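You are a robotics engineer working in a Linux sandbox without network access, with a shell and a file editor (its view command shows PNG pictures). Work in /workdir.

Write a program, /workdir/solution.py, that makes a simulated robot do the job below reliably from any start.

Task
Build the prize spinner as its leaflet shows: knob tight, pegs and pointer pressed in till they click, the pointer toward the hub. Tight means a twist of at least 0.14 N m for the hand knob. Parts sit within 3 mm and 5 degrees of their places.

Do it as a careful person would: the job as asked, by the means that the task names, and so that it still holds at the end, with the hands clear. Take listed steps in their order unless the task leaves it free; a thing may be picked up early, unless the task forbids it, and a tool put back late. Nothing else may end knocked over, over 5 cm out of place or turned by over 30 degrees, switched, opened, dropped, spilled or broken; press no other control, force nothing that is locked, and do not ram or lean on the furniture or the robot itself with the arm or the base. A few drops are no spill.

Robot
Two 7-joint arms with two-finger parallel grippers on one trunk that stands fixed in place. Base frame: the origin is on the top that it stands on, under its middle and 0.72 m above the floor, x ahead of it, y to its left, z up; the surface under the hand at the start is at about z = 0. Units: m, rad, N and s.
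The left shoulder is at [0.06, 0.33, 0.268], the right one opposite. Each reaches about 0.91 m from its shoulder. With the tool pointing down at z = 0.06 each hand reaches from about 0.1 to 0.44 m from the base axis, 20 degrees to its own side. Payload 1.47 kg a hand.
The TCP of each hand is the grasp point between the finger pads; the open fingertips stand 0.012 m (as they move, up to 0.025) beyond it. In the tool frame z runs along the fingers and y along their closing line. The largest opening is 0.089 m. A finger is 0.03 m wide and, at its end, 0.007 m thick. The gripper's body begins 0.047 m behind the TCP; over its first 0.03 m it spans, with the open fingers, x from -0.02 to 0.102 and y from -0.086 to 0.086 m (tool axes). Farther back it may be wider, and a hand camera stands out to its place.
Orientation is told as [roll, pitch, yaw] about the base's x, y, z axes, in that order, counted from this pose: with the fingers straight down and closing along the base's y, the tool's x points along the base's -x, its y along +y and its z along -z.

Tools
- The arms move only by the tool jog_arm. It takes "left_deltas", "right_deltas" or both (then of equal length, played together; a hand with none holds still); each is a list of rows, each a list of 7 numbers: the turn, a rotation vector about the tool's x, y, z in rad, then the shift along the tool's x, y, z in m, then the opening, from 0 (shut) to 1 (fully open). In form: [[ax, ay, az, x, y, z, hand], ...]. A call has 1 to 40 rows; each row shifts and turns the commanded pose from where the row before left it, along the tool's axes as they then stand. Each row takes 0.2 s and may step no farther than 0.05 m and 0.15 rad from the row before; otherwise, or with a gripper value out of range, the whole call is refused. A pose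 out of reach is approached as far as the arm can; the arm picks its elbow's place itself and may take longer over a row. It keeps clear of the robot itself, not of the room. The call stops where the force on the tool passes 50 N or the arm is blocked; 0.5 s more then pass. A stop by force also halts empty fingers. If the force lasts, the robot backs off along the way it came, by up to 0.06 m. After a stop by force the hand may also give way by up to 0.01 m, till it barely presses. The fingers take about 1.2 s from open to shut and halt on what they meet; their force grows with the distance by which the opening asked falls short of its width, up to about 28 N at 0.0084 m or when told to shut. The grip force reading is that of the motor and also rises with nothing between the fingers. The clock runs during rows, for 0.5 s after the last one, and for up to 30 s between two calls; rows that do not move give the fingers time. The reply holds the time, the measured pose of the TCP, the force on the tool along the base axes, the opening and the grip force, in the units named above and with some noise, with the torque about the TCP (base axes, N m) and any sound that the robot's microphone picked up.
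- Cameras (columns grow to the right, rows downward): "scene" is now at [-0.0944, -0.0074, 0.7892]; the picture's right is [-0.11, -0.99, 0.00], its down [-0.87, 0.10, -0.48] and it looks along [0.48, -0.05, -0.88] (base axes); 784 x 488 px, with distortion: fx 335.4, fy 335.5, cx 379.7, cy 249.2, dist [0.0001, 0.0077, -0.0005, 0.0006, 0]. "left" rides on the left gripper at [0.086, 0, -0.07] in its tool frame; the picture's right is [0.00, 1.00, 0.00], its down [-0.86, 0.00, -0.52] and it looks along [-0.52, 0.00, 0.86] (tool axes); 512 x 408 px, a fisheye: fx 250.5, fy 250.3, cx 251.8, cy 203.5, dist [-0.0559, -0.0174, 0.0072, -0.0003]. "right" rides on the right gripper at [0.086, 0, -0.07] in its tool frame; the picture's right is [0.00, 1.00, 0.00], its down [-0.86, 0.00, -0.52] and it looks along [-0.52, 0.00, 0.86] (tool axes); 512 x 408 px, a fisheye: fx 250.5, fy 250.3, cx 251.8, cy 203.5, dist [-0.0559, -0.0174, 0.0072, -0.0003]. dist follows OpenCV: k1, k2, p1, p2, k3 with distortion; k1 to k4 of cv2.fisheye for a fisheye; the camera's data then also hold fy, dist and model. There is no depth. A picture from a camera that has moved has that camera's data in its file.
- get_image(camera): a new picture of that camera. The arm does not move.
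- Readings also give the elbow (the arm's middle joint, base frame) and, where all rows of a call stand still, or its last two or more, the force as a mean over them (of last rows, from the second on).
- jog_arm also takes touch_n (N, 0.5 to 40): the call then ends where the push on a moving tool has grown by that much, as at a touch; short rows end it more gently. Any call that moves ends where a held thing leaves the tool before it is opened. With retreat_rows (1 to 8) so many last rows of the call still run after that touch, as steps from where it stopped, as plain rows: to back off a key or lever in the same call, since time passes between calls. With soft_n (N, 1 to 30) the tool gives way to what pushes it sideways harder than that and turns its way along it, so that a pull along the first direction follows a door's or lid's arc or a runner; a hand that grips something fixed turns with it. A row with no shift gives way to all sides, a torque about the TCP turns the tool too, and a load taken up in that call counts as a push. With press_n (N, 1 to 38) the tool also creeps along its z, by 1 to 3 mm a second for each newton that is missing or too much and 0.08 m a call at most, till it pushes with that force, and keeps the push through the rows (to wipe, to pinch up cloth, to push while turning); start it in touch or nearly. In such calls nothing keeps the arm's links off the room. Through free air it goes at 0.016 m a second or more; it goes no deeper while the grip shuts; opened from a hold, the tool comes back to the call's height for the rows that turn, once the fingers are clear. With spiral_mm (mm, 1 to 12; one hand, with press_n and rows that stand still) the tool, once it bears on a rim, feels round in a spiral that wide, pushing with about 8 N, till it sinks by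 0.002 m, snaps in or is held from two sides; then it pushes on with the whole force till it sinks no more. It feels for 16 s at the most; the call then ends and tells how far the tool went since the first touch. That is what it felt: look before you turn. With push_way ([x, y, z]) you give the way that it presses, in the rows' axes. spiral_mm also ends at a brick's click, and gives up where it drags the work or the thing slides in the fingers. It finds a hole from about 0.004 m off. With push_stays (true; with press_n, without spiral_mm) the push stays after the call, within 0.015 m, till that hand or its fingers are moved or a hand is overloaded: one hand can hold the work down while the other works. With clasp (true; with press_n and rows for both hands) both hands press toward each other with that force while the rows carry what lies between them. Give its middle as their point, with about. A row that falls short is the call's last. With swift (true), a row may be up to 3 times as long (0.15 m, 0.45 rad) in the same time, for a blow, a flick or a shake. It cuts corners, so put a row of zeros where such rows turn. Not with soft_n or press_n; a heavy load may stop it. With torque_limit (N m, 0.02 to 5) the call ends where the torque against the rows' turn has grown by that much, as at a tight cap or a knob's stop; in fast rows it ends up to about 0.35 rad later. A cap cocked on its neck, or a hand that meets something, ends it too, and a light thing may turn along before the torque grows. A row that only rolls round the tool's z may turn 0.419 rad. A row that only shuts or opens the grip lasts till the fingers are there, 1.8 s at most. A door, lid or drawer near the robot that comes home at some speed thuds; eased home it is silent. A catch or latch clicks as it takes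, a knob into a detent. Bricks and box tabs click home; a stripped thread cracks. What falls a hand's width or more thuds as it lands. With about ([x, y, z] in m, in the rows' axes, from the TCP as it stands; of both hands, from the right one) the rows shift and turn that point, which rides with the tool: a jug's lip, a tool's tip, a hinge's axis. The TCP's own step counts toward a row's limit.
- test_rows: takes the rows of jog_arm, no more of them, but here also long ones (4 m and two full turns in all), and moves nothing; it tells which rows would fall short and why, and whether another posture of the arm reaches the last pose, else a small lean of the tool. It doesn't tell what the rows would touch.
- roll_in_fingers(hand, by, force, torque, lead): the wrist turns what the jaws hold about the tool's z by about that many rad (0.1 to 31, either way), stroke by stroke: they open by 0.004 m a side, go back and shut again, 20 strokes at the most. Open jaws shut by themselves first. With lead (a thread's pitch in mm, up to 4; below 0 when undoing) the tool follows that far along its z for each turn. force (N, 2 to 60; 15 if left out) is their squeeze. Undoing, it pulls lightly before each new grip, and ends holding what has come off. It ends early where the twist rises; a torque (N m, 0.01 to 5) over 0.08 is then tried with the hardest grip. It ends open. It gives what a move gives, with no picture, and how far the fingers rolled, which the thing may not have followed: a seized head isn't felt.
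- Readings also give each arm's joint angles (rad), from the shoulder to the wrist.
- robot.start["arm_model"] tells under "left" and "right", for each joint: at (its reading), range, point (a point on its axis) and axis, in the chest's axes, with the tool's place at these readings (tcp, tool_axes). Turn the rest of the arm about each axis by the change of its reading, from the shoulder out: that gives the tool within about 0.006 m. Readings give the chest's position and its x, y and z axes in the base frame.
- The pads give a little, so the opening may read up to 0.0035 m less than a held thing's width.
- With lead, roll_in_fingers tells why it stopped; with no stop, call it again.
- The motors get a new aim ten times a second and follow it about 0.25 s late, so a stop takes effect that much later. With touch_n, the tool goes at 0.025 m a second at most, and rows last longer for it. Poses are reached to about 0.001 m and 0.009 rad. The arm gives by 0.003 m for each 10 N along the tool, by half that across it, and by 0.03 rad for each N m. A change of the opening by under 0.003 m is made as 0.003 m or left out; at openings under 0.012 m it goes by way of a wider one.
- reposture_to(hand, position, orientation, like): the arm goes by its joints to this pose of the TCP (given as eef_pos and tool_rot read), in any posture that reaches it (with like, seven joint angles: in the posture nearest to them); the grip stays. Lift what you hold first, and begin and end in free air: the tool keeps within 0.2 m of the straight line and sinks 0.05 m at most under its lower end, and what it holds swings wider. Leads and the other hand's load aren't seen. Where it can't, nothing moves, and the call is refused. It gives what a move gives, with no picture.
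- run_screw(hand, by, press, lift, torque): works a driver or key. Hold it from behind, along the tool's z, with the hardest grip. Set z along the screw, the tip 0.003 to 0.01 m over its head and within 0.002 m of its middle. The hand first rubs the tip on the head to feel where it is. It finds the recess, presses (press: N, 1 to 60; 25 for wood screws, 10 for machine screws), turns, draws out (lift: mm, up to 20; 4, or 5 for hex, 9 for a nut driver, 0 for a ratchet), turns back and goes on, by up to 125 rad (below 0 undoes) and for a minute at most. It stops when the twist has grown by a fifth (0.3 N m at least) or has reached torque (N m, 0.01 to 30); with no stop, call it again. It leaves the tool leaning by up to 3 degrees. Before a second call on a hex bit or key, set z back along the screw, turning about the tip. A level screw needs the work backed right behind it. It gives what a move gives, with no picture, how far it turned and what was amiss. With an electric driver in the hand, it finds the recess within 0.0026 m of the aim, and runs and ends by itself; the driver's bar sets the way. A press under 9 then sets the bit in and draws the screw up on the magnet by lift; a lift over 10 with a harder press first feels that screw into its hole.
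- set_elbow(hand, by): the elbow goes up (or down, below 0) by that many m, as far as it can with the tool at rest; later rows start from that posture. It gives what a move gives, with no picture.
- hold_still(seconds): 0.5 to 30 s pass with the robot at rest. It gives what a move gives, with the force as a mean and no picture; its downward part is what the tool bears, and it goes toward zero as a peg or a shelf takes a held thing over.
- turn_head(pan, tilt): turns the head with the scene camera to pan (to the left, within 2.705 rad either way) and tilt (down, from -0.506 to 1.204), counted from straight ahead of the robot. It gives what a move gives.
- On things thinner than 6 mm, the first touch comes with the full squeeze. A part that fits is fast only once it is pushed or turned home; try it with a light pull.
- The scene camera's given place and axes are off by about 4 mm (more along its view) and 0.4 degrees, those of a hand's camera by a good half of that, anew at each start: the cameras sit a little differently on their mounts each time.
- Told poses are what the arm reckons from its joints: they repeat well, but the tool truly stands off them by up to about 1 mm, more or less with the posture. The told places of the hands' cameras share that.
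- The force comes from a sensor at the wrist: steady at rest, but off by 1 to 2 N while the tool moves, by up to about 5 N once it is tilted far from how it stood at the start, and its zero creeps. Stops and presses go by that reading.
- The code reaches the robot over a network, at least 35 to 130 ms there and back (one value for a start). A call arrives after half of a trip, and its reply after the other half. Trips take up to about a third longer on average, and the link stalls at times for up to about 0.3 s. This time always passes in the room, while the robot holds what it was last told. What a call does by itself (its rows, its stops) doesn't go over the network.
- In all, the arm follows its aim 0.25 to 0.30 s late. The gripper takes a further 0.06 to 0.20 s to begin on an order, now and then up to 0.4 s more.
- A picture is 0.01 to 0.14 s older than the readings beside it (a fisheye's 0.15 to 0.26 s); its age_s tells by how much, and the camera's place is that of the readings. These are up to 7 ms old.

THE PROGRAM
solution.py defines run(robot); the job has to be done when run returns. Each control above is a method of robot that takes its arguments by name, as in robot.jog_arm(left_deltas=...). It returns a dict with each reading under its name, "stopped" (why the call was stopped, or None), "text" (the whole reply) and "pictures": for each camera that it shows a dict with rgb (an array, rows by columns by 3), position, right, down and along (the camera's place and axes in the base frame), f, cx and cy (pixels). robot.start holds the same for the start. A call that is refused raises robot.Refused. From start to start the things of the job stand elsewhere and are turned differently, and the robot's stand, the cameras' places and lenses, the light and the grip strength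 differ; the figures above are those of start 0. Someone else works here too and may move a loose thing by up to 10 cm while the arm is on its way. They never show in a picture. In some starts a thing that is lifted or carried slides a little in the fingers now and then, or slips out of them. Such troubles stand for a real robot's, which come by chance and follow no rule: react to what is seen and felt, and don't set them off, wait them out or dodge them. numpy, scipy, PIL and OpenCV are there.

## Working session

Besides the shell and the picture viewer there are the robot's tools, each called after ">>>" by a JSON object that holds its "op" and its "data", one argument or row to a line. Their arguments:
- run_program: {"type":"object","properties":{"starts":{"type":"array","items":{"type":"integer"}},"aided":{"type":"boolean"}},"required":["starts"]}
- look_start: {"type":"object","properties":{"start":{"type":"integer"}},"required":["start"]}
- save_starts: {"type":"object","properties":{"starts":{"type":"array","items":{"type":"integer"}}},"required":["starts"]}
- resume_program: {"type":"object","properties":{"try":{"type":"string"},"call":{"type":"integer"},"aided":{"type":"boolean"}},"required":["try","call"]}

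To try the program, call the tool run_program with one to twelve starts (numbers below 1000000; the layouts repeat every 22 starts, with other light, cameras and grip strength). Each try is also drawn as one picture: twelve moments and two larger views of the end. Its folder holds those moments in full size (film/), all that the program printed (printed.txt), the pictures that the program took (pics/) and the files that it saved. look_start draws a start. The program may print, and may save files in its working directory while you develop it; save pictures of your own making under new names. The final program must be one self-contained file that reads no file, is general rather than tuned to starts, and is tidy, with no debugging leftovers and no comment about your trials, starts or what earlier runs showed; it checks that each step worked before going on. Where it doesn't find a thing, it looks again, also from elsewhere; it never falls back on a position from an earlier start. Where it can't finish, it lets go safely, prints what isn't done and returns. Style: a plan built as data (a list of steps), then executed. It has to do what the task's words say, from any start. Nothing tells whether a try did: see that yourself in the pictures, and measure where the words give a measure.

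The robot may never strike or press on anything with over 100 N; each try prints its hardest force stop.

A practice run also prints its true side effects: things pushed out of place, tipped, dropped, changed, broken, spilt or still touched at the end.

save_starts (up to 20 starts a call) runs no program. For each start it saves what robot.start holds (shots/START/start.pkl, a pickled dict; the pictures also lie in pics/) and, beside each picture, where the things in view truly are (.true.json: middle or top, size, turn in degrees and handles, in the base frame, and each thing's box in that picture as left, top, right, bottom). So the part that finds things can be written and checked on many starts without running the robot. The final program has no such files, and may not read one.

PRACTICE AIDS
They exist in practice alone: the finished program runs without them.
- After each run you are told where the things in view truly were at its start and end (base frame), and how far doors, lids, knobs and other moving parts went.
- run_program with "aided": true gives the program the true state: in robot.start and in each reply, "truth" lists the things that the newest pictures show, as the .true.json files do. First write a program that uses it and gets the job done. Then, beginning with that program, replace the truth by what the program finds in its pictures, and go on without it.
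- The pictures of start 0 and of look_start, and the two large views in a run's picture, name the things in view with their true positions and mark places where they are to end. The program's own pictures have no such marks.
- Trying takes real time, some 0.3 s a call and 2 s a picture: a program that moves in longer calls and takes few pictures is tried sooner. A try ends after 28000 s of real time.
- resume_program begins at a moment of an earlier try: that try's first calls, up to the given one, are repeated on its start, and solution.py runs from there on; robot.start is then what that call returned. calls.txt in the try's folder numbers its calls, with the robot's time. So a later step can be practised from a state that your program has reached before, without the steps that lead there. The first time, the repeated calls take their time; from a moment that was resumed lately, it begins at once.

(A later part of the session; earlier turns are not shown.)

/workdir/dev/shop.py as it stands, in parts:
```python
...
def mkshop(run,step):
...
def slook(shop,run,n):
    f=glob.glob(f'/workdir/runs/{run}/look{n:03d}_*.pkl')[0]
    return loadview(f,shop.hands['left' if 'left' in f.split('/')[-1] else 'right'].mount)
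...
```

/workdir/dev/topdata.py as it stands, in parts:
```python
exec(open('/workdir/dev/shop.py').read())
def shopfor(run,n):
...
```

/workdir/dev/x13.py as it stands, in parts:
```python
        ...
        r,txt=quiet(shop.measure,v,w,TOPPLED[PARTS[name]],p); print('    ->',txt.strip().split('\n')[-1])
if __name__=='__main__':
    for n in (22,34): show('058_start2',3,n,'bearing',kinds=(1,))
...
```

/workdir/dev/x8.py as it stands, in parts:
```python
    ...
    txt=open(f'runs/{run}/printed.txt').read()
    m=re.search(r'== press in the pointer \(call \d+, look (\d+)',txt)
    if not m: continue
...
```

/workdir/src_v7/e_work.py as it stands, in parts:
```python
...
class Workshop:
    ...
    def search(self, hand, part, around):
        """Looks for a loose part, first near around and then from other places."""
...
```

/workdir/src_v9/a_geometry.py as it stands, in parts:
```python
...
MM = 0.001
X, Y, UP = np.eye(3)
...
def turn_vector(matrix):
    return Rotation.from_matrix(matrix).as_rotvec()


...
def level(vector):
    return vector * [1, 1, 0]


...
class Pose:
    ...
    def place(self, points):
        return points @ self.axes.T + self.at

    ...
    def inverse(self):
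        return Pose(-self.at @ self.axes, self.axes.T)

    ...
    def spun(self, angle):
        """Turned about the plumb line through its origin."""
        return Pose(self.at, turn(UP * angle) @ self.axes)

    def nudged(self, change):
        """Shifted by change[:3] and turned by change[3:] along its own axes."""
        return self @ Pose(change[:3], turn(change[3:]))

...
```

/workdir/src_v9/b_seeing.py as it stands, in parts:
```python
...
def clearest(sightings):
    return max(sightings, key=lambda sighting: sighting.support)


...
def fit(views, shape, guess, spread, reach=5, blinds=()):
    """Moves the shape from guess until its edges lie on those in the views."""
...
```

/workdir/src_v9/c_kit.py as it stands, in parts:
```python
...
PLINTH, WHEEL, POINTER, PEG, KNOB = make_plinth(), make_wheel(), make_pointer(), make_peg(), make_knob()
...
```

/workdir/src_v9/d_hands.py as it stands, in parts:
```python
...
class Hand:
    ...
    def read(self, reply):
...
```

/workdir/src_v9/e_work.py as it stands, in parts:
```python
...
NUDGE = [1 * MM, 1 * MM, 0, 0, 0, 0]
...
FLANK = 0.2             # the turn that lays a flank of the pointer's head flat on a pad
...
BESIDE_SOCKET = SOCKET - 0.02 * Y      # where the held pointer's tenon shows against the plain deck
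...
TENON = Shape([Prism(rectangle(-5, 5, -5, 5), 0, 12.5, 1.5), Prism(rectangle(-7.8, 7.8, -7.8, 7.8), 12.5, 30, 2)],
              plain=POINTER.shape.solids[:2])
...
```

```bash
cd /workdir; cat dev/shop.py; cat dev/tr.sh; cat dev/dbg.py; ls runs | tail -30; grep -h "hold pointer" runs/06[23]_*/printed.txt | cut -c1-200
```

```text
# offline workshop from a state file
exec(open('/workdir/dev/off.py').read())
for f in ('d_hands','e_work'): exec(open(f'/workdir/src/{f}.py').read())
def mkshop(run,step):
    st=eval(open(f'/workdir/runs/{run}/state{step:02d}.txt').read())
    P=lambda p: None if p is None else Pose(np.array(p[0]),np.array(p[1]))
    shop=Workshop.__new__(Workshop); parts={p.name:p for p in (COLLAR,BEARING,WHEEL,WASHER,KNOB)}
    shop.plinth,shop.wheel,shop.stack,shop.pegged=P(st['plinth']),P(st['wheel']),[parts[n] for n in st['stack']],set(st['pegged'])
    shop.height_error=st['other']['height_error']; shop.failed_grasps=0; shop.sighted={}; shop.proud=None
    st2=eval(open(sorted(glob.glob(f'/workdir/runs/{run}/state0[02].txt'))[-1]).read()) if glob.glob(f'/workdir/runs/{run}/state0[02].txt') else st
    pl=P(st2['plinth']); shop.board=Pose(level(pl.place(BOARD_MIDDLE))+UP*BOARD).spun(pl.yaw); w=st2['sighted'].get('wheel')
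    shop.loose_wheel=Pose(np.array([0,0,-1.]) if not w else np.array(w[0] if len(w[0])==3 else w[0][0]))
    shop.hands={}
    for side,h in st['hands'].items():
        hand=Hand.__new__(Hand); hand.side=side; hand.sign=1 if side=='left' else -1; hand.shoulder=np.array([.06,.33*hand.sign,.268]); hand.mount=np.array(h['mount']); hand.load=None; hand.middles=h['middles']
        shop.hands[side]=hand
    return shop
def slook(shop,run,n):
    f=glob.glob(f'/workdir/runs/{run}/look{n:03d}_*.pkl')[0]
    return loadview(f,shop.hands['left' if 'left' in f.split('/')[-1] else 'right'].mount)
def tr(v,name): return [(*np.round(np.array(t['centre'])*1000).astype(int).tolist(),t['tilt']) for t in v.truth if name in t['name']]
cd /workdir
for d in runs/$1_start*; do echo "##### $d"; K='^[a-zA-Z]|^ ~.*(thud|pop|left the tool|force on the tool passed|blocked)|slid|^ pointer|hold pointer' D='^== |slope' python3 dev/sum.py $d | cut -c1-${2:-160} | uniq -c | sed 's/^ *1 //' | head -${3:-24}; done

# ---- development only
import pickle
np.set_printoptions(precision=4, suppress=True, linewidth=200)
class Spy:
    def __init__(s, robot):
        s.r = robot; s.start = robot.start; s.Refused = robot.Refused; s.last = robot.start; s.n = 0; s.calls = 0; s.truth = robot.start.get('truth', [])
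    def __getattr__(s, name):
        def call(**kw):
            rep = getattr(s.r, name)(**kw); s.calls += 1
            if 'truth' in rep: s.truth = rep['truth']
            if name == 'get_image':
                cam = kw['camera']; p = rep['pictures'][cam]
                pickle.dump((p, {k: v for k, v in s.last.items() if k not in ('pictures', 'truth', 'arm_model')}, rep.get('truth')), open(f'look{s.n:03d}_{cam}.pkl', 'wb'))
                s.n += 1
                if 'truth' in rep:
                    tcp = np.array(s.last[cam + '_eef_pos'])
                    print('   T look', s.n - 1, np.round(tcp * 1000).tolist(), [(t['name'].split()[-1], *np.round(np.array(t['centre']) * 1000).astype(int).tolist(), t['tilt']) for t in rep['truth'] if np.linalg.norm(np.array(t['centre']) - tcp + [0, 0, .025]) < .04])
                hs = [l for l in rep['text'].split('\n') if l.startswith('heard')]
                if hs: print('   ~ (image)', hs)
            elif name != 'test_rows':
                s.last = rep
                ex = [l for l in rep['text'].split('\n') if not l.startswith(('t:', 'left_', 'right_', 'chest', 'head pan', 'left joints', 'right joints'))]
                ex = [l for l in ex if 'changed by as much as was asked' not in l]
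                if ex: print('   ~', s.calls, name, [e[:260] for e in ex])
            return rep
        return call
def dump_state(shop, number, robot):
    P = lambda p: None if p is None else (p.at.tolist(), p.axes.tolist())
    st = dict(number=number, call=robot.calls + BASE_CALL, board=P(shop.board), loose_wheel=P(shop.loose_wheel), plinth=P(shop.plinth), wheel=P(shop.wheel), stack=[p.name for p in shop.stack], pegged=[int(h) for h in shop.pegged], offsets=[float(a) for a in shop.peg_offsets],
              sighted={k.name: [p.tolist() for p in v] for k, v in shop.sighted.items()},
              other={k: (v.tolist() if isinstance(v, np.ndarray) else v) for k, v in shop.__dict__.items() if isinstance(v, (float, int, np.ndarray))},
              hands={s: dict(mount=P(h.mount) if isinstance(h.mount, Pose) else h.mount.tolist(), aim=P(h.aim), opening=float(h.opening), places=[P(q) for q in h.camera_places], middles=[float(m) for m in h.middles]) for s, h in shop.hands.items()})
    st['other'] = {k: float(v) if isinstance(v, np.floating) else v for k, v in st['other'].items()}
    open(f'state{number:02d}.txt', 'w').write(repr(st))
def load_state(shop):
    global BASE_CALL
    st = RESUME
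    if not st: return 0
    BASE_CALL = st['call']
    P = lambda p: None if p is None else Pose(np.array(p[0]), np.array(p[1]))
    parts = {p.name: p for p in (COLLAR, BEARING, WHEEL, WASHER, KNOB)}
    shop.plinth, shop.wheel, shop.stack, shop.pegged = P(st['plinth']), P(st['wheel']), [parts[n] for n in st['stack']], set(st['pegged'])
    shop.board = P(st['board']) if 'board' in st else shop.plinth and Pose(level(shop.plinth.place(BOARD_MIDDLE)) + UP * BOARD).spun(shop.plinth.yaw)
    shop.loose_wheel = P(st['loose_wheel']) if 'loose_wheel' in st else Pose(np.array(st['sighted']['wheel'][0] if st['sighted'].get('wheel') else [0, 0, -1.]))
    shop.peg_offsets = st.get('offsets', [])
    shop.sighted = {q: [np.array(p if len(p) == 3 else p[0]) for p in st['sighted'].get(q.name, [])] for q in (WHEEL, PEG)}
    for k, v in st['other'].items(): setattr(shop, k, np.array(v) if isinstance(v, list) else v)
    for s, h in st['hands'].items():
        hand = shop.hands[s]; hand.mount = P(h['mount']) if len(h['mount']) == 2 else np.array(h['mount']); hand.opening = h['opening']
        hand.camera_places = [P(q) for q in h.get('places', [])]
        hand.middles = h.get('middles', [])
        if h['aim']: hand.aim = P(h['aim'])
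    return st['number']
BASE_CALL = 0
RESUME = None
STOP = 99
_run = run
def run(robot):
    try: _run(robot)
    except Exception:
        import traceback; print(traceback.format_exc())
    print("\n" * 3000)
059_start1
060_start2
061_start3
062_start200
062_start201
062_start202
062_start203
062_start204
062_start205
062_start206
062_start207
062_start208
062_start209
062_start210
062_start211
063_start212
063_start213
063_start214
063_start215
063_start216
063_start217
063_start218
063_start219
063_start220
063_start221
063_start222
063_start223
064_start221
065_start221
066_start221
   hold pointer [ 1.8153 -0.0348 -0.3509] [ 0.482  -1.6327  1.6169] sup 0.84 tenon [-0.3471 -0.0517 -0.0106] 0.74
   hold pointer [ 3.5361 -0.3829  0.0781] [ 0.3213 -3.0195  2.2132] sup 0.79 tenon [0.0914 0.0483 0.005 ] 0.55
   hold pointer [-3.204  -0.314   0.0523] [-0.0824  2.5347  1.1596] sup 0.79 tenon [ 0.1291  0.0146 -0.0058] 0.77
   hold pointer [3.8384 0.4029 0.1024] [ 0.4    -3.5918  2.352 ] sup 0.78 tenon [0.2147 0.0332 0.0141] 0.61
   hold pointer [-4.3433 -0.6021  0.1429] [-0.4484  3.3433 -1.4684] sup 0.75 tenon [-0.2174 -0.0794  0.0135] 0.69
   hold pointer [ 0.2664 -0.6611 -0.2267] [-0.636  -0.5361  1.8854] sup 0.79 tenon [0.2353 0.0864 0.002 ] 0.79
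   hold pointer [3.808  0.1085 0.0962] [ 0.4467 -2.9951  3.0367] sup 0.81 tenon [0.0224 0.0431 0.0016] 0.67
   hold pointer [-0.7988 -0.0244  0.0001] [ 0.0346  0.3848 -0.4501] sup 0.79 tenon [-0.4579 -0.1548  0.0029] 0.61
   hold pointer [2.8772 0.1057 0.0017] [ 0.2492 -1.9216  1.9157] sup 0.80 tenon [-0.5257 -0.0743 -0.0163] 0.73
   hold pointer [ 0.2868 -0.1644 -0.2283] [-0.007   0.3479  0.917 ] sup 0.80 tenon [-0.2292 -0.1276  0.0012] 0.71
   hold pointer [ 0.7738 -0.6161  0.    ] [-0.5121  0.0112  0.7105] sup 0.79 tenon [-0.1513 -0.0622  0.0011] 0.80
   hold pointer [-0.1556 -0.9548 -0.1776] [-0.0411 -0.2098  3.4597] sup 0.72 tenon [ 0.0558 -0.1364  0.0006] 0.63
   hold pointer [ 1.7439  0.1605 -0.3452] [ 0.9341 -1.6723  1.6475] sup 0.84 tenon [-0.2128 -0.0582 -0.0062] 0.65
   hold pointer [5.5557 0.4805 0.2391] [ 1.2115 -4.6524  3.7238] sup 0.75 tenon [0.2659 0.0756 0.0231] 0.52
   hold pointer [-4.6617 -0.436   0.1537] [-0.2523  4.2269 -4.2635] sup 0.79 tenon [-0.4843 -0.0579  0.0366] 0.71
   hold pointer [ 0.9369 -0.6176 -0.2677] [ 0.2322 -0.9224  1.7944] sup 0.86 tenon [-0.2293 -0.0569 -0.0037] 0.72
   hold pointer [ 1.777  -0.5246 -0.0629] [ 0.3331 -1.7179  1.7677] sup 0.79 tenon [-0.9811 -0.1623 -0.027 ] 0.62
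   hold pointer [ 4.4197 -0.2513  0.149 ] [ 0.9492 -2.8673  0.9553] sup 0.76 tenon [1.189  0.2799 0.0604] 0.47
   hold pointer [-0.6642 -0.1712 -0.0004] [-0.1504  0.2617  0.0221] sup 0.80 tenon [ 1.1676  0.2014 -0.0128] 0.56
   hold pointer [-4.3047 -1.0318  0.1494] [-0.3177  1.0996  2.1185] sup 0.75 tenon [-0.067  -0.2586  0.003 ] 0.66
   hold pointer [ 1.5131 -0.4432 -0.3267] [ 0.2421 -1.741   1.5953] sup 0.83 tenon [-1.0415 -0.1022 -0.0343] 0.73
   hold pointer [ 0.4857 -0.6732 -0.0003] [0.1216 0.6159 4.4513] sup 0.83 tenon [-0.0495  0.0296  0.0006] 0.84
   hold pointer [ 2.1334 -0.1257 -0.0343] [ 0.347  -1.7896  1.5869] sup 0.81 tenon [-0.7313 -0.0745 -0.0237] 0.64
   hold pointer [-0.2226 -0.6075 -0.202 ] [ 0.0447 -0.0597 -2.1852] sup 0.80 tenon [-0.0758 -0.0147  0.0001] 0.79
   hold pointer [ 0.2889 -0.8983 -0.2285] [ 0.0433 -0.8338  2.4981] sup 0.83 tenon [-0.5103 -0.076  -0.008 ] 0.69
   hold pointer [-0.1501 -0.8423 -0.1828] [-0.4628  0.4267  2.2613] sup 0.72 tenon [-0.1588 -0.0082  0.0015] 0.64
   hold pointer [ 0.0616 -0.5121 -0.0007] [-0.2907 -0.2654  0.5661] sup 0.76 tenon [ 0.2862  0.0275 -0.0007] 0.80
   hold pointer [ 0.4422 -0.3879 -0.2408] [-0.1155 -0.5866 -0.7189] sup 0.76 tenon [ 0.5952 -0.01    0.0044] 0.70
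   hold pointer [ 1.4737 -0.2796  0.    ] [ 0.961  -1.3199  1.0647] sup 0.78 tenon [-0.3106 -0.0293 -0.0064] 0.76
   hold pointer [ 0.1152 -0.3173 -0.2197] [-0.2877 -0.3632  0.1719] sup 0.82 tenon [-0.0259 -0.0838  0.0002] 0.80
```

```bash
cd /workdir; for d in runs/06[23]_*; do echo "## $d"; awk '/^== press in the pointer/{f=1} /^== have the spinner/{f=0} f' $d/printed.txt | grep -E "hold pointer|tap |gauge|pointer:|socket" | awk '/tap /{n++; last=$0; next} {if(n){print "  taps", n, last; n=0}; print} END{if(n)print "  taps", n, last}' | cut -c1-130 | grep -v "^  socket"; done
```

```text
## runs/062_start200
  gauge -0.21282390246801786
   hold pointer [ 1.8153 -0.0348 -0.3509] [ 0.482  -1.6327  1.6169] sup 0.84 tenon [-0.3471 -0.0517 -0.0106] 0.74
  taps 3      tap 0 [ 0.5 -0.2 -3.6] 0.4
## runs/062_start201
  gauge -0.21562337739173404
   hold pointer [ 3.5361 -0.3829  0.0781] [ 0.3213 -3.0195  2.2132] sup 0.79 tenon [0.0914 0.0483 0.005 ] 0.55
  taps 38      tap 35 [-0.8  2.9 -0.2] 4.7
press in the pointer: the pointer missed its socket
  gauge -0.12640391550793745
   hold pointer [-3.204  -0.314   0.0523] [-0.0824  2.5347  1.1596] sup 0.79 tenon [ 0.1291  0.0146 -0.0058] 0.77
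  taps 20      tap 15 [-0.3 -0.6 -3.8] 0.2
## runs/062_start202
  gauge -0.09777688898888331
   hold pointer [3.8384 0.4029 0.1024] [ 0.4    -3.5918  2.352 ] sup 0.78 tenon [0.2147 0.0332 0.0141] 0.61
  taps 37      tap 35 [-2.8  1.5 -0.4] 4.4
press in the pointer: the pointer missed its socket
  gauge 0.09303153274457104
   hold pointer [-4.3433 -0.6021  0.1429] [-0.4484  3.3433 -1.4684] sup 0.75 tenon [-0.2174 -0.0794  0.0135] 0.69
  taps 3      tap 0 [-0.   0.  -3.2] 0.4
## runs/062_start203
  gauge -0.2397342288635862
   hold pointer [ 0.2664 -0.6611 -0.2267] [-0.636  -0.5361  1.8854] sup 0.79 tenon [0.2353 0.0864 0.002 ] 0.79
  taps 4      tap 1 [-0.1  0.1 -3.1] 0.1
## runs/062_start204
  gauge -0.5048705056482639
   hold pointer [3.808  0.1085 0.0962] [ 0.4467 -2.9951  3.0367] sup 0.81 tenon [0.0224 0.0431 0.0016] 0.67
  taps 37      tap 35 [-1.1  2.1  0. ] 4.2
press in the pointer: the pointer missed its socket
  gauge 0.20541424765679883
   hold pointer [-0.7988 -0.0244  0.0001] [ 0.0346  0.3848 -0.4501] sup 0.79 tenon [-0.4579 -0.1548  0.0029] 0.61
  taps 8      tap 5 [ 1.6  0.1 -3. ] 1.3
## runs/062_start205
  gauge -0.8212448485923618
   hold pointer [2.8772 0.1057 0.0017] [ 0.2492 -1.9216  1.9157] sup 0.80 tenon [-0.5257 -0.0743 -0.0163] 0.73
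  taps 7      tap 3 [ 0.6  0.9 -3.8] 1.3
## runs/062_start206
  gauge 0.055376944925286664
   hold pointer [ 0.2868 -0.1644 -0.2283] [-0.007   0.3479  0.917 ] sup 0.80 tenon [-0.2292 -0.1276  0.0012] 0.71
  taps 12      tap 9 [-0.8  0.  -3.3] 0.0
## runs/062_start207
  gauge -0.5012608451878605
   hold pointer [ 0.7738 -0.6161  0.    ] [-0.5121  0.0112  0.7105] sup 0.79 tenon [-0.1513 -0.0622  0.0011] 0.80
  taps 3      tap 0 [-0.2 -0.1 -3.7] 0.4
## runs/062_start208
  gauge -0.43756774938400606
   hold pointer [-0.1556 -0.9548 -0.1776] [-0.0411 -0.2098  3.4597] sup 0.72 tenon [ 0.0558 -0.1364  0.0006] 0.63
  taps 10      tap 7 [-0.8 -0.4 -3.3] 0.1
## runs/062_start209
  gauge -0.21765374954937217
   hold pointer [ 1.7439  0.1605 -0.3452] [ 0.9341 -1.6723  1.6475] sup 0.84 tenon [-0.2128 -0.0582 -0.0062] 0.65
  taps 3      tap 0 [-0.3  0.1 -3.8] 0.0
## runs/062_start210
  gauge -0.3064671471658814
   hold pointer [5.5557 0.4805 0.2391] [ 1.2115 -4.6524  3.7238] sup 0.75 tenon [0.2659 0.0756 0.0231] 0.52
  taps 36      tap 35 [ 0.9  0.3 -0.6] 3.7
press in the pointer: the pointer missed its socket
  gauge 0.1360249454271517
   hold pointer [-4.6617 -0.436   0.1537] [-0.2523  4.2269 -4.2635] sup 0.79 tenon [-0.4843 -0.0579  0.0366] 0.71
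  taps 5      tap 1 [-0.3  0.4 -4.2] 0.1
## runs/062_start211
  gauge -0.10579296567618524
   hold pointer [ 0.9369 -0.6176 -0.2677] [ 0.2322 -0.9224  1.7944] sup 0.86 tenon [-0.2293 -0.0569 -0.0037] 0.72
  taps 3      tap 0 [-0.2  0.1 -3.6] -0.3
## runs/063_start212
  gauge -0.6097395471650752
   hold pointer [ 1.777  -0.5246 -0.0629] [ 0.3331 -1.7179  1.7677] sup 0.79 tenon [-0.9811 -0.1623 -0.027 ] 0.62
  taps 4      tap 1 [-0.7  0.2 -4. ] 0.2
## runs/063_start213
  gauge -0.9469244246512049
   hold pointer [ 4.4197 -0.2513  0.149 ] [ 0.9492 -2.8673  0.9553] sup 0.76 tenon [1.189  0.2799 0.0604] 0.47
  taps 37      tap 35 [-1.4  0.2 -0.1] 2.9
press in the pointer: the pointer missed its socket
  gauge 0.2127825519835369
   hold pointer [-0.6642 -0.1712 -0.0004] [-0.1504  0.2617  0.0221] sup 0.80 tenon [ 1.1676  0.2014 -0.0128] 0.56
  taps 37      tap 35 [-0.9  0.2 -0.3] 3.3
press in the pointer: the pointer missed its socket
  gauge -0.8996554215963265
   hold pointer [-4.3047 -1.0318  0.1494] [-0.3177  1.0996  2.1185] sup 0.75 tenon [-0.067  -0.2586  0.003 ] 0.66
  taps 5      tap 2 [-0.1 -0.6 -3.2] 0.2
## runs/063_start214
  gauge -0.34715694046272283
   hold pointer [ 1.5131 -0.4432 -0.3267] [ 0.2421 -1.741   1.5953] sup 0.83 tenon [-1.0415 -0.1022 -0.0343] 0.73
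  taps 3      tap 0 [-0.4 -0.  -3.3] 0.2
## runs/063_start215
  gauge -0.33138336734566537
   hold pointer [ 0.4857 -0.6732 -0.0003] [0.1216 0.6159 4.4513] sup 0.83 tenon [-0.0495  0.0296  0.0006] 0.84
  taps 3      tap 0 [-0.1 -0.4 -3.5] 0.0
## runs/063_start216
  gauge -0.18717196214659143
   hold pointer [ 2.1334 -0.1257 -0.0343] [ 0.347  -1.7896  1.5869] sup 0.81 tenon [-0.7313 -0.0745 -0.0237] 0.64
  taps 3      tap 0 [ 0.5 -0.2 -3.3] 0.0
## runs/063_start217
  gauge -0.135788727573527
   hold pointer [-0.2226 -0.6075 -0.202 ] [ 0.0447 -0.0597 -2.1852] sup 0.80 tenon [-0.0758 -0.0147  0.0001] 0.79
  taps 3      tap 0 [-0.5 -0.3 -3.6] -0.5
## runs/063_start218
  gauge 0.05246586649607782
   hold pointer [ 0.2889 -0.8983 -0.2285] [ 0.0433 -0.8338  2.4981] sup 0.83 tenon [-0.5103 -0.076  -0.008 ] 0.69
  taps 3      tap 0 [-0.3 -0.1 -3.5] 0.1
## runs/063_start219
  gauge 0.34402297032962853
   hold pointer [-0.1501 -0.8423 -0.1828] [-0.4628  0.4267  2.2613] sup 0.72 tenon [-0.1588 -0.0082  0.0015] 0.64
  taps 5      tap 2 [-0.3 -0.6 -4. ] -0.1
## runs/063_start220
  gauge -0.27441386067172946
   hold pointer [ 0.0616 -0.5121 -0.0007] [-0.2907 -0.2654  0.5661] sup 0.76 tenon [ 0.2862  0.0275 -0.0007] 0.80
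  taps 3      tap 0 [ 0.1  0.  -3.5] 0.5
## runs/063_start221
  gauge -0.06646950500296955
   hold pointer [ 0.4422 -0.3879 -0.2408] [-0.1155 -0.5866 -0.7189] sup 0.76 tenon [ 0.5952 -0.01    0.0044] 0.70
  taps 4      tap 0 [ 0.  -0.3 -4. ] 0.2
## runs/063_start222
  gauge -0.04938764267060913
   hold pointer [ 1.4737 -0.2796  0.    ] [ 0.961  -1.3199  1.0647] sup 0.78 tenon [-0.3106 -0.0293 -0.0064] 0.76
  taps 3      tap 0 [-0.2  0.1 -3.6] 0.0
## runs/063_start223
  gauge -0.16570488089892588
   hold pointer [ 0.1152 -0.3173 -0.2197] [-0.2877 -0.3632  0.1719] sup 0.82 tenon [-0.0259 -0.0838  0.0002] 0.80
  taps 3      tap 0 [-0.5 -0.5 -3.5] 0.0
```

```bash
cd /workdir; cat dev/off.py; cat > dev/t_ph.py <<'E'
exec(open('/workdir/dev/shop.py').read())
import re,sys
def cases():
    for d in sorted(glob.glob('/workdir/runs/06[23]_*')):
        run=d.split('/')[-1]; txt=open(d+'/printed.txt').read()
        m=re.search(r'== press in the pointer \(call \d+, look (\d+)',txt); n0=int(m.group(1)); seg=txt[m.end():]
        shop=mkshop(run,25)
        seg1=seg[:seg.index('hold pointer')]
        f=re.findall(r'follow \[([^\]]*)\]',seg1)[-1]; at=np.array([float(x) for x in f.split()])*MM
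        plinth=Pose(level(at)+UP*shop.plinth.at[2],shop.plinth.axes)
        want=plinth@Pose(BESIDE_SOCKET+UP*0.025)
        for n in range(n0,n0+40):
            v=slook(shop,run,n)
            if np.linalg.norm(v.tool.at-want.at-UP*0.0712)<0.008: break
        yield run,n,shop,v,want
if __name__=='__main__':
  for run,n,shop,v,want in cases():
    head=want@Pose(POINTER.eye)
    out=[]
    for spread,pitches in (([3*MM,1*MM,0,.01,.04,.05],(0,-.08,.08)),([1*MM,1*MM,0,.005,.005,.05],(0,)),([1*MM,1*MM,0,.005,.0,.05],(0,))):
        gs=[head.spun(a).nudged(np.r_[0,0,0,Y*p])@Pose(-POINTER.eye) for a in (0,-FLANK,FLANK) for p in pitches]
        w=clearest(fit([v],POINTER.shape,g,spread,r) for g in gs for r in ((3,8) if len(pitches)>1 else (3,)))
        t=fit([v],TENON,w.pose,NUDGE,3)
        c=want.inverse()@w.pose
        out.append("x %5.2f y %5.2f p %5.1f s %.2f | t %5.2f %5.2f s %.2f"%(c.at[0]/MM,c.at[1]/MM,np.degrees(turn_vector(c.axes)[1]),w.support,*((want.inverse()@t.pose).at[:2]/MM),t.support))
    print(run[-3:],n,'  ||  '.join(out))
E
python3 dev/t_ph.py
```

```text
import sys,glob,pickle,re
sys.path.insert(0,'/workdir/dev')
for f in sorted(glob.glob('/workdir/src/[a-c]*.py')): exec(open(f).read())
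from geo import save
np.set_printoptions(precision=2,suppress=True,linewidth=220)
def loadview(path,mount=np.zeros(6)):
    p,r,tr=pickle.load(open(path,'rb')); side='left' if 'left' in path.split('/')[-1] else 'right'
    tool=Pose(np.array(r[side+'_eef_pos']),Rotation.from_euler('xyz',r[side+'_tool_rot']).as_matrix()@TOOL_DOWN)
    v=View(p,tool,mount); v.blinds.append((finger_shape(r[side+'_width']),tool)); v.truth=tr; v.side=side; v.reply=r; return v
def look(run,n,mount=np.zeros(6)): return loadview(glob.glob(f'/workdir/runs/{run}/look{n:03d}_*.pkl')[0],mount)
def oldview(path,side,width,mount=np.zeros(6)):
    p,r=pickle.load(open(path,'rb'))
    A=np.array([[0,1,0],[-.857,0,-.515],[-.515,0,.857]]).T
    u,_,vt=np.linalg.svd(np.array([p['right'],p['down'],p['along']]).T); R=(u@vt)@A.T
    tool=Pose(np.array(p['position'])-R@[.086,0,-.07],R)
    v=View(p,tool,mount); v.blinds.append((finger_shape(width),tool)); v.truth=r.get('truth'); return v
def draw(v,items,centre=None,half=40,k=8,gamma=1.):
    im=(255*(np.clip(v.image,0,255)/255)**gamma).astype(np.uint8)
    if centre is None: c=np.array([256,204]); x0,y0=0,0; crop=im
    else:
        c=v.project(centre[None])[0].round().astype(int); x0,y0=c-half
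        crop=cv2.copyMakeBorder(im,200,200,200,200,cv2.BORDER_CONSTANT)[y0+200:y0+200+2*half,x0+200:x0+200+2*half]
    crop=cv2.resize(crop,None,fx=k,fy=k,interpolation=cv2.INTER_CUBIC)
    for shape,pose,*bl in items:
        m=v.match(shape,pose,1.5,*bl)
        for p,q,w in zip(v.project(pose.place(m.points)),m.pixels,m.weights):
            a=tuple(int(t) for t in (p-[x0,y0]+.5)*k); b=tuple(int(t) for t in (q-[x0,y0]+.5)*k)
            cv2.circle(crop,a,1,(0,255,0) if w>.3 else (255,0,255),-1)
            if w>.3 and k>3: cv2.line(crop,a,b,(0,255,255),1)
    return cropTraceback (most recent call last):
  File "/workdir/dev/t_ph.py", line 17, in <module>
    for run,n,shop,v,want in cases():
                             ~~~~~^^
  File "/workdir/dev/t_ph.py", line 13, in cases
    v=slook(shop,run,n)
  File "<string>", line 19, in slook
IndexError: list index out of range
```

```bash
cd /workdir; awk '/^== press in the pointer/{f=1} /^== have the spinner/{f=0} f' runs/062_start200/printed.txt | cut -c1-170 | head -30; ls runs/062_start200/*.pkl | tail -8
```

```text
== press in the pointer (call 569, look 104, t 981)
    found pointer [(394.0, -251.6, 14.0, 0.9)]
    found pointer [(393.4, -251.8, 14.0, 0.88)]
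    found pointer [(393.4, -251.8, 14.0, 0.87)]
   grasp: 8 free 0
    found pointer [(392.6, -252.6, 14.0, 0.9)]
   foot [ 393.4952 -252.2929   15.2967]
    found pointer [(392.6, -252.6, 14.0, 0.9)]
   grasp: 8 free 0
  gripped 0.0217 [ 0.2932  0.4526 -0.2   ]
   centred by 0.4312398418120367
   follow [297.897  -92.0292  60.121 ] yaw -0.86 tilt 0.01 sup 1.00 27
  gauge -0.21282390246801786
   hold pointer [ 1.8153 -0.0348 -0.3509] [ 0.482  -1.6327  1.6169] sup 0.84 tenon [-0.3471 -0.0517 -0.0106] 0.74
  socket [298.1762 -92.4713  37.1203] -0.08286934337927793 1.0 28
     tap 0 [ 0.5 -0.4 -0.7] 0.2
     tap 0 [ 0.5 -0.5 -1.7] 1.0
     tap 0 [ 0.5 -0.2 -3.6] 0.4
     push z 32.46 F 0.3 side [ 0.2 -0.1] f [ 0.1 -0.1]
     push z 30.46 F 0.3 side [ 0.  -0.2] f [ 0.  -0.1]
     push z 29.36 F 0.3 side [ 0.1 -0.2] f [0. 0.]
     push z 27.16 F 0.5 side [-0.6  0. ] f [ 0.5 -0.1]
     push z 26.16 F 1.7 side [-0.3 -0.1] f [-0.2 -0.2]
     push z 25.96 F 5.1 side [0.1 0.2] f [-0.9 -0.5]
     push z 90.60 F -0.3 side [ 0.76 -0.28] f [ 0.2 -0.1]
     push z 89.30 F -0.2 side [ 0.36 -0.08] f [ 0.  -0.1]
     push z 89.00 F 3.5 side [0.56 0.02] f [-0.8 -0.5]
     push z 88.90 F 5.7 side [0.58 0.44] f [-0.8 -0.8]
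     push z 88.80 F 9.0 side [0.38 0.24] f [-0.8 -0.8]
     push z 88.80 F 11.0 side [0.48 0.34] f [-1.2 -0.9]
runs/062_start200/look103_right.pkl
runs/062_start200/look104_right.pkl
runs/062_start200/look105_right.pkl
runs/062_start200/look106_right.pkl
runs/062_start200/look107_right.pkl
runs/062_start200/look108_right.pkl
runs/062_start200/look109_right.pkl
runs/062_start200/look110_right.pkl
```

```bash
cd /workdir; python3 - <<'E'
exec(open('/workdir/dev/shop.py').read())
shop=mkshop('062_start200',25)
print(shop.plinth.at, shop.plinth.place(BESIDE_SOCKET+UP*.025))
for n in range(104,111): print(n, slook(shop,'062_start200',n).tool.at*1000)
E
grep -n "BESIDE" src_v8/e_work.py src/e_work.py
```

```text
[ 0.3  -0.09  0.04] [ 0.41 -0.11  0.06]
104 [ 340.7 -259.1  200.1]
105 [ 389.4 -221.7  180.2]
106 [ 393.8 -251.9  123.4]
107 [ 392.9 -252.1   85. ]
108 [ 412.5 -112.4  182.2]
109 [411.2 -92.8 132. ]
110 [301.2 -61.2 210.2]
src/e_work.py:19:BESIDE_SOCKET = SOCKET - 0.02 * Y      # where the held pointer's tenon shows against the plain deck
src/e_work.py:760:        over = Pose(BESIDE_SOCKET + UP * 0.075)
src/e_work.py:787:        hand.move(hand.holding_at(self.plinth @ Pose(BESIDE_SOCKET + UP * 0.025)), 0.02)
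```

```bash
cd /workdir; sed -i 's/want=plinth@Pose(BESIDE_SOCKET+UP\*0.025)/want=plinth@Pose((BESIDE_SOCKET if run[:3]!="062" else SOCKET)+UP*0.025)/' dev/t_ph.py; python3 dev/t_ph.py
```

```text
200 109 x  1.41 y -1.09 p  -1.5 s 0.84 | t  1.26 -1.12 s 0.75  ||  x  0.70 y -1.38 p  -0.6 s 0.77 | t  1.01 -1.36 s 0.80  ||  x  0.29 y -1.45 p  -0.0 s 0.73 | t  0.82 -1.39 s 0.83
201 100 x  4.18 y  0.07 p  -2.9 s 0.77 | t  4.14  0.02 s 0.51  ||  x  0.72 y -0.27 p  -0.2 s 0.74 | t  1.20 -0.20 s 0.66  ||  x  0.49 y -0.31 p   0.0 s 0.74 | t  1.04 -0.24 s 0.71
202 105 x  3.34 y  0.90 p  -3.7 s 0.79 | t  3.54  0.95 s 0.61  ||  x -0.60 y  0.12 p  -0.4 s 0.73 | t -0.71 -0.01 s 0.75  ||  x -0.87 y  0.09 p   0.0 s 0.71 | t -0.98 -0.03 s 0.79
203 114 x -0.11 y -0.22 p  -0.4 s 0.75 | t  0.02  0.02 s 0.72  ||  x -0.21 y -0.25 p  -0.3 s 0.75 | t -0.00 -0.00 s 0.72  ||  x -0.42 y -0.30 p   0.0 s 0.71 | t -0.05 -0.02 s 0.74
204 128 x  3.05 y -0.14 p  -3.1 s 0.83 | t  3.16 -0.06 s 0.65  ||  x  0.03 y -0.80 p  -0.6 s 0.71 | t  0.06 -0.90 s 0.62  ||  x -0.39 y -0.83 p   0.0 s 0.68 | t -0.30 -0.97 s 0.69
205 100 x  2.58 y -0.03 p  -1.6 s 0.84 | t  1.85 -0.13 s 0.77  ||  x  0.85 y -0.49 p  -0.3 s 0.75 | t  1.05 -0.50 s 0.75  ||  x  0.54 y -0.55 p  -0.0 s 0.74 | t  0.90 -0.53 s 0.81
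206 107 x  3.80 y -0.52 p  -2.7 s 0.77 | t  3.59 -0.57 s 0.62  ||  x  0.73 y -1.04 p  -0.4 s 0.69 | t  0.56 -1.18 s 0.65  ||  x  0.34 y -1.07 p   0.0 s 0.70 | t  0.45 -1.20 s 0.64
207 113 x -0.34 y -1.17 p   0.2 s 0.78 | t -0.38 -1.20 s 0.80  ||  x -0.16 y -1.10 p   0.1 s 0.76 | t -0.27 -1.16 s 0.79  ||  x -0.10 y -1.09 p  -0.0 s 0.76 | t -0.25 -1.16 s 0.78
208 128 x  3.16 y  0.05 p  -2.7 s 0.73 | t  3.13  0.19 s 0.47  ||  x  0.12 y -0.75 p  -0.3 s 0.71 | t  0.36 -0.71 s 0.65  ||  x -0.08 y -0.79 p  -0.0 s 0.72 | t  0.14 -0.77 s 0.73
209 115 x  1.33 y -0.39 p  -1.4 s 0.82 | t  1.06 -0.46 s 0.65  ||  x  0.36 y -0.70 p  -0.4 s 0.73 | t  0.77 -0.52 s 0.82  ||  x  0.32 y -0.76 p   0.0 s 0.70 | t  0.67 -0.53 s 0.80
210 119 x  0.97 y -0.95 p  -1.4 s 0.78 | t  0.63 -0.99 s 0.67  ||  x -0.41 y -1.30 p  -0.4 s 0.67 | t -0.01 -1.30 s 0.75  ||  x -0.55 y -1.33 p   0.0 s 0.67 | t -0.23 -1.35 s 0.76
211 115 x -0.07 y -1.45 p   0.3 s 0.87 | t -0.24 -1.48 s 0.81  ||  x -0.29 y -1.66 p  -0.2 s 0.76 | t -0.26 -1.69 s 0.79  ||  x -0.37 y -1.68 p  -0.0 s 0.77 | t -0.30 -1.70 s 0.79
212 107 x -0.10 y -1.47 p  -0.5 s 0.81 | t -0.47 -1.55 s 0.69  ||  x -0.98 y -1.66 p  -0.2 s 0.71 | t -0.77 -1.71 s 0.76  ||  x -1.15 y -1.69 p   0.0 s 0.71 | t -0.86 -1.73 s 0.78
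213 115 x  3.67 y -0.17 p  -3.1 s 0.74 | t  4.60  0.17 s 0.55  ||  x  0.05 y -0.82 p  -0.3 s 0.60 | t -0.59 -1.00 s 0.63  ||  x -0.34 y -0.89 p   0.0 s 0.60 | t -0.62 -1.02 s 0.63
214 113 x -0.64 y -1.07 p   0.4 s 0.86 | t -0.96 -1.13 s 0.84  ||  x -0.85 y -1.19 p   0.4 s 0.76 | t -1.01 -1.27 s 0.82  ||  x -0.78 y -1.22 p  -0.0 s 0.72 | t -0.98 -1.30 s 0.82
215 93 x  1.17 y -0.36 p   0.6 s 0.82 | t  1.13 -0.32 s 0.84  ||  x  1.13 y -0.40 p   0.5 s 0.78 | t  1.15 -0.33 s 0.81  ||  x  1.57 y -0.32 p   0.0 s 0.75 | t  1.51 -0.27 s 0.75
216 114 x  1.26 y -0.89 p  -1.5 s 0.83 | t  1.02 -0.90 s 0.63  ||  x  0.83 y -0.94 p  -0.8 s 0.85 | t  0.90 -0.93 s 0.65  ||  x  0.17 y -1.04 p  -0.0 s 0.79 | t  0.60 -1.00 s 0.65
217 99 x  0.02 y -0.82 p  -0.4 s 0.81 | t -0.18 -0.86 s 0.81  ||  x  0.06 y -0.79 p  -0.3 s 0.82 | t -0.17 -0.85 s 0.82  ||  x -0.17 y -0.83 p   0.0 s 0.80 | t -0.24 -0.87 s 0.82
218 132 x  0.00 y -0.20 p  -0.9 s 0.84 | t -0.50 -0.28 s 0.68  ||  x -0.29 y -0.22 p  -0.5 s 0.83 | t -0.55 -0.27 s 0.69  ||  x -0.71 y -0.27 p  -0.0 s 0.83 | t -0.74 -0.29 s 0.71
219 99 x  0.15 y -0.30 p  -0.5 s 0.73 | t  0.23 -0.27 s 0.80  ||  x  0.06 y -0.27 p  -0.4 s 0.72 | t  0.21 -0.25 s 0.81  ||  x -0.11 y -0.30 p  -0.0 s 0.66 | t  0.13 -0.26 s 0.81
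220 108 x -0.81 y -0.42 p   0.0 s 0.76 | t -0.55 -0.38 s 0.78  ||  x -0.60 y -0.71 p   0.1 s 0.74 | t -0.77 -0.85 s 0.75  ||  x -0.51 y -0.31 p  -0.0 s 0.73 | t -0.36 -0.30 s 0.81
221 125 x  4.55 y -0.12 p  -3.7 s 0.73 | t  5.19  0.07 s 0.55  ||  x  0.08 y -1.06 p  -0.2 s 0.72 | t  0.60 -1.00 s 0.73  ||  x -0.08 y -1.11 p  -0.0 s 0.71 | t  0.30 -1.08 s 0.74
222 108 x  0.14 y -0.87 p  -0.6 s 0.79 | t  0.42 -0.84 s 0.81  ||  x -0.02 y -0.92 p  -0.4 s 0.77 | t  0.33 -0.87 s 0.83  ||  x -0.15 y -0.96 p   0.0 s 0.75 | t  0.21 -0.89 s 0.83
223 109 x  0.47 y -0.46 p  -0.4 s 0.79 | t  0.46 -0.51 s 0.78  ||  x  0.76 y -0.43 p  -0.4 s 0.76 | t  0.69 -0.56 s 0.81  ||  x  0.54 y -0.47 p  -0.0 s 0.75 | t  0.62 -0.57 s 0.83
```

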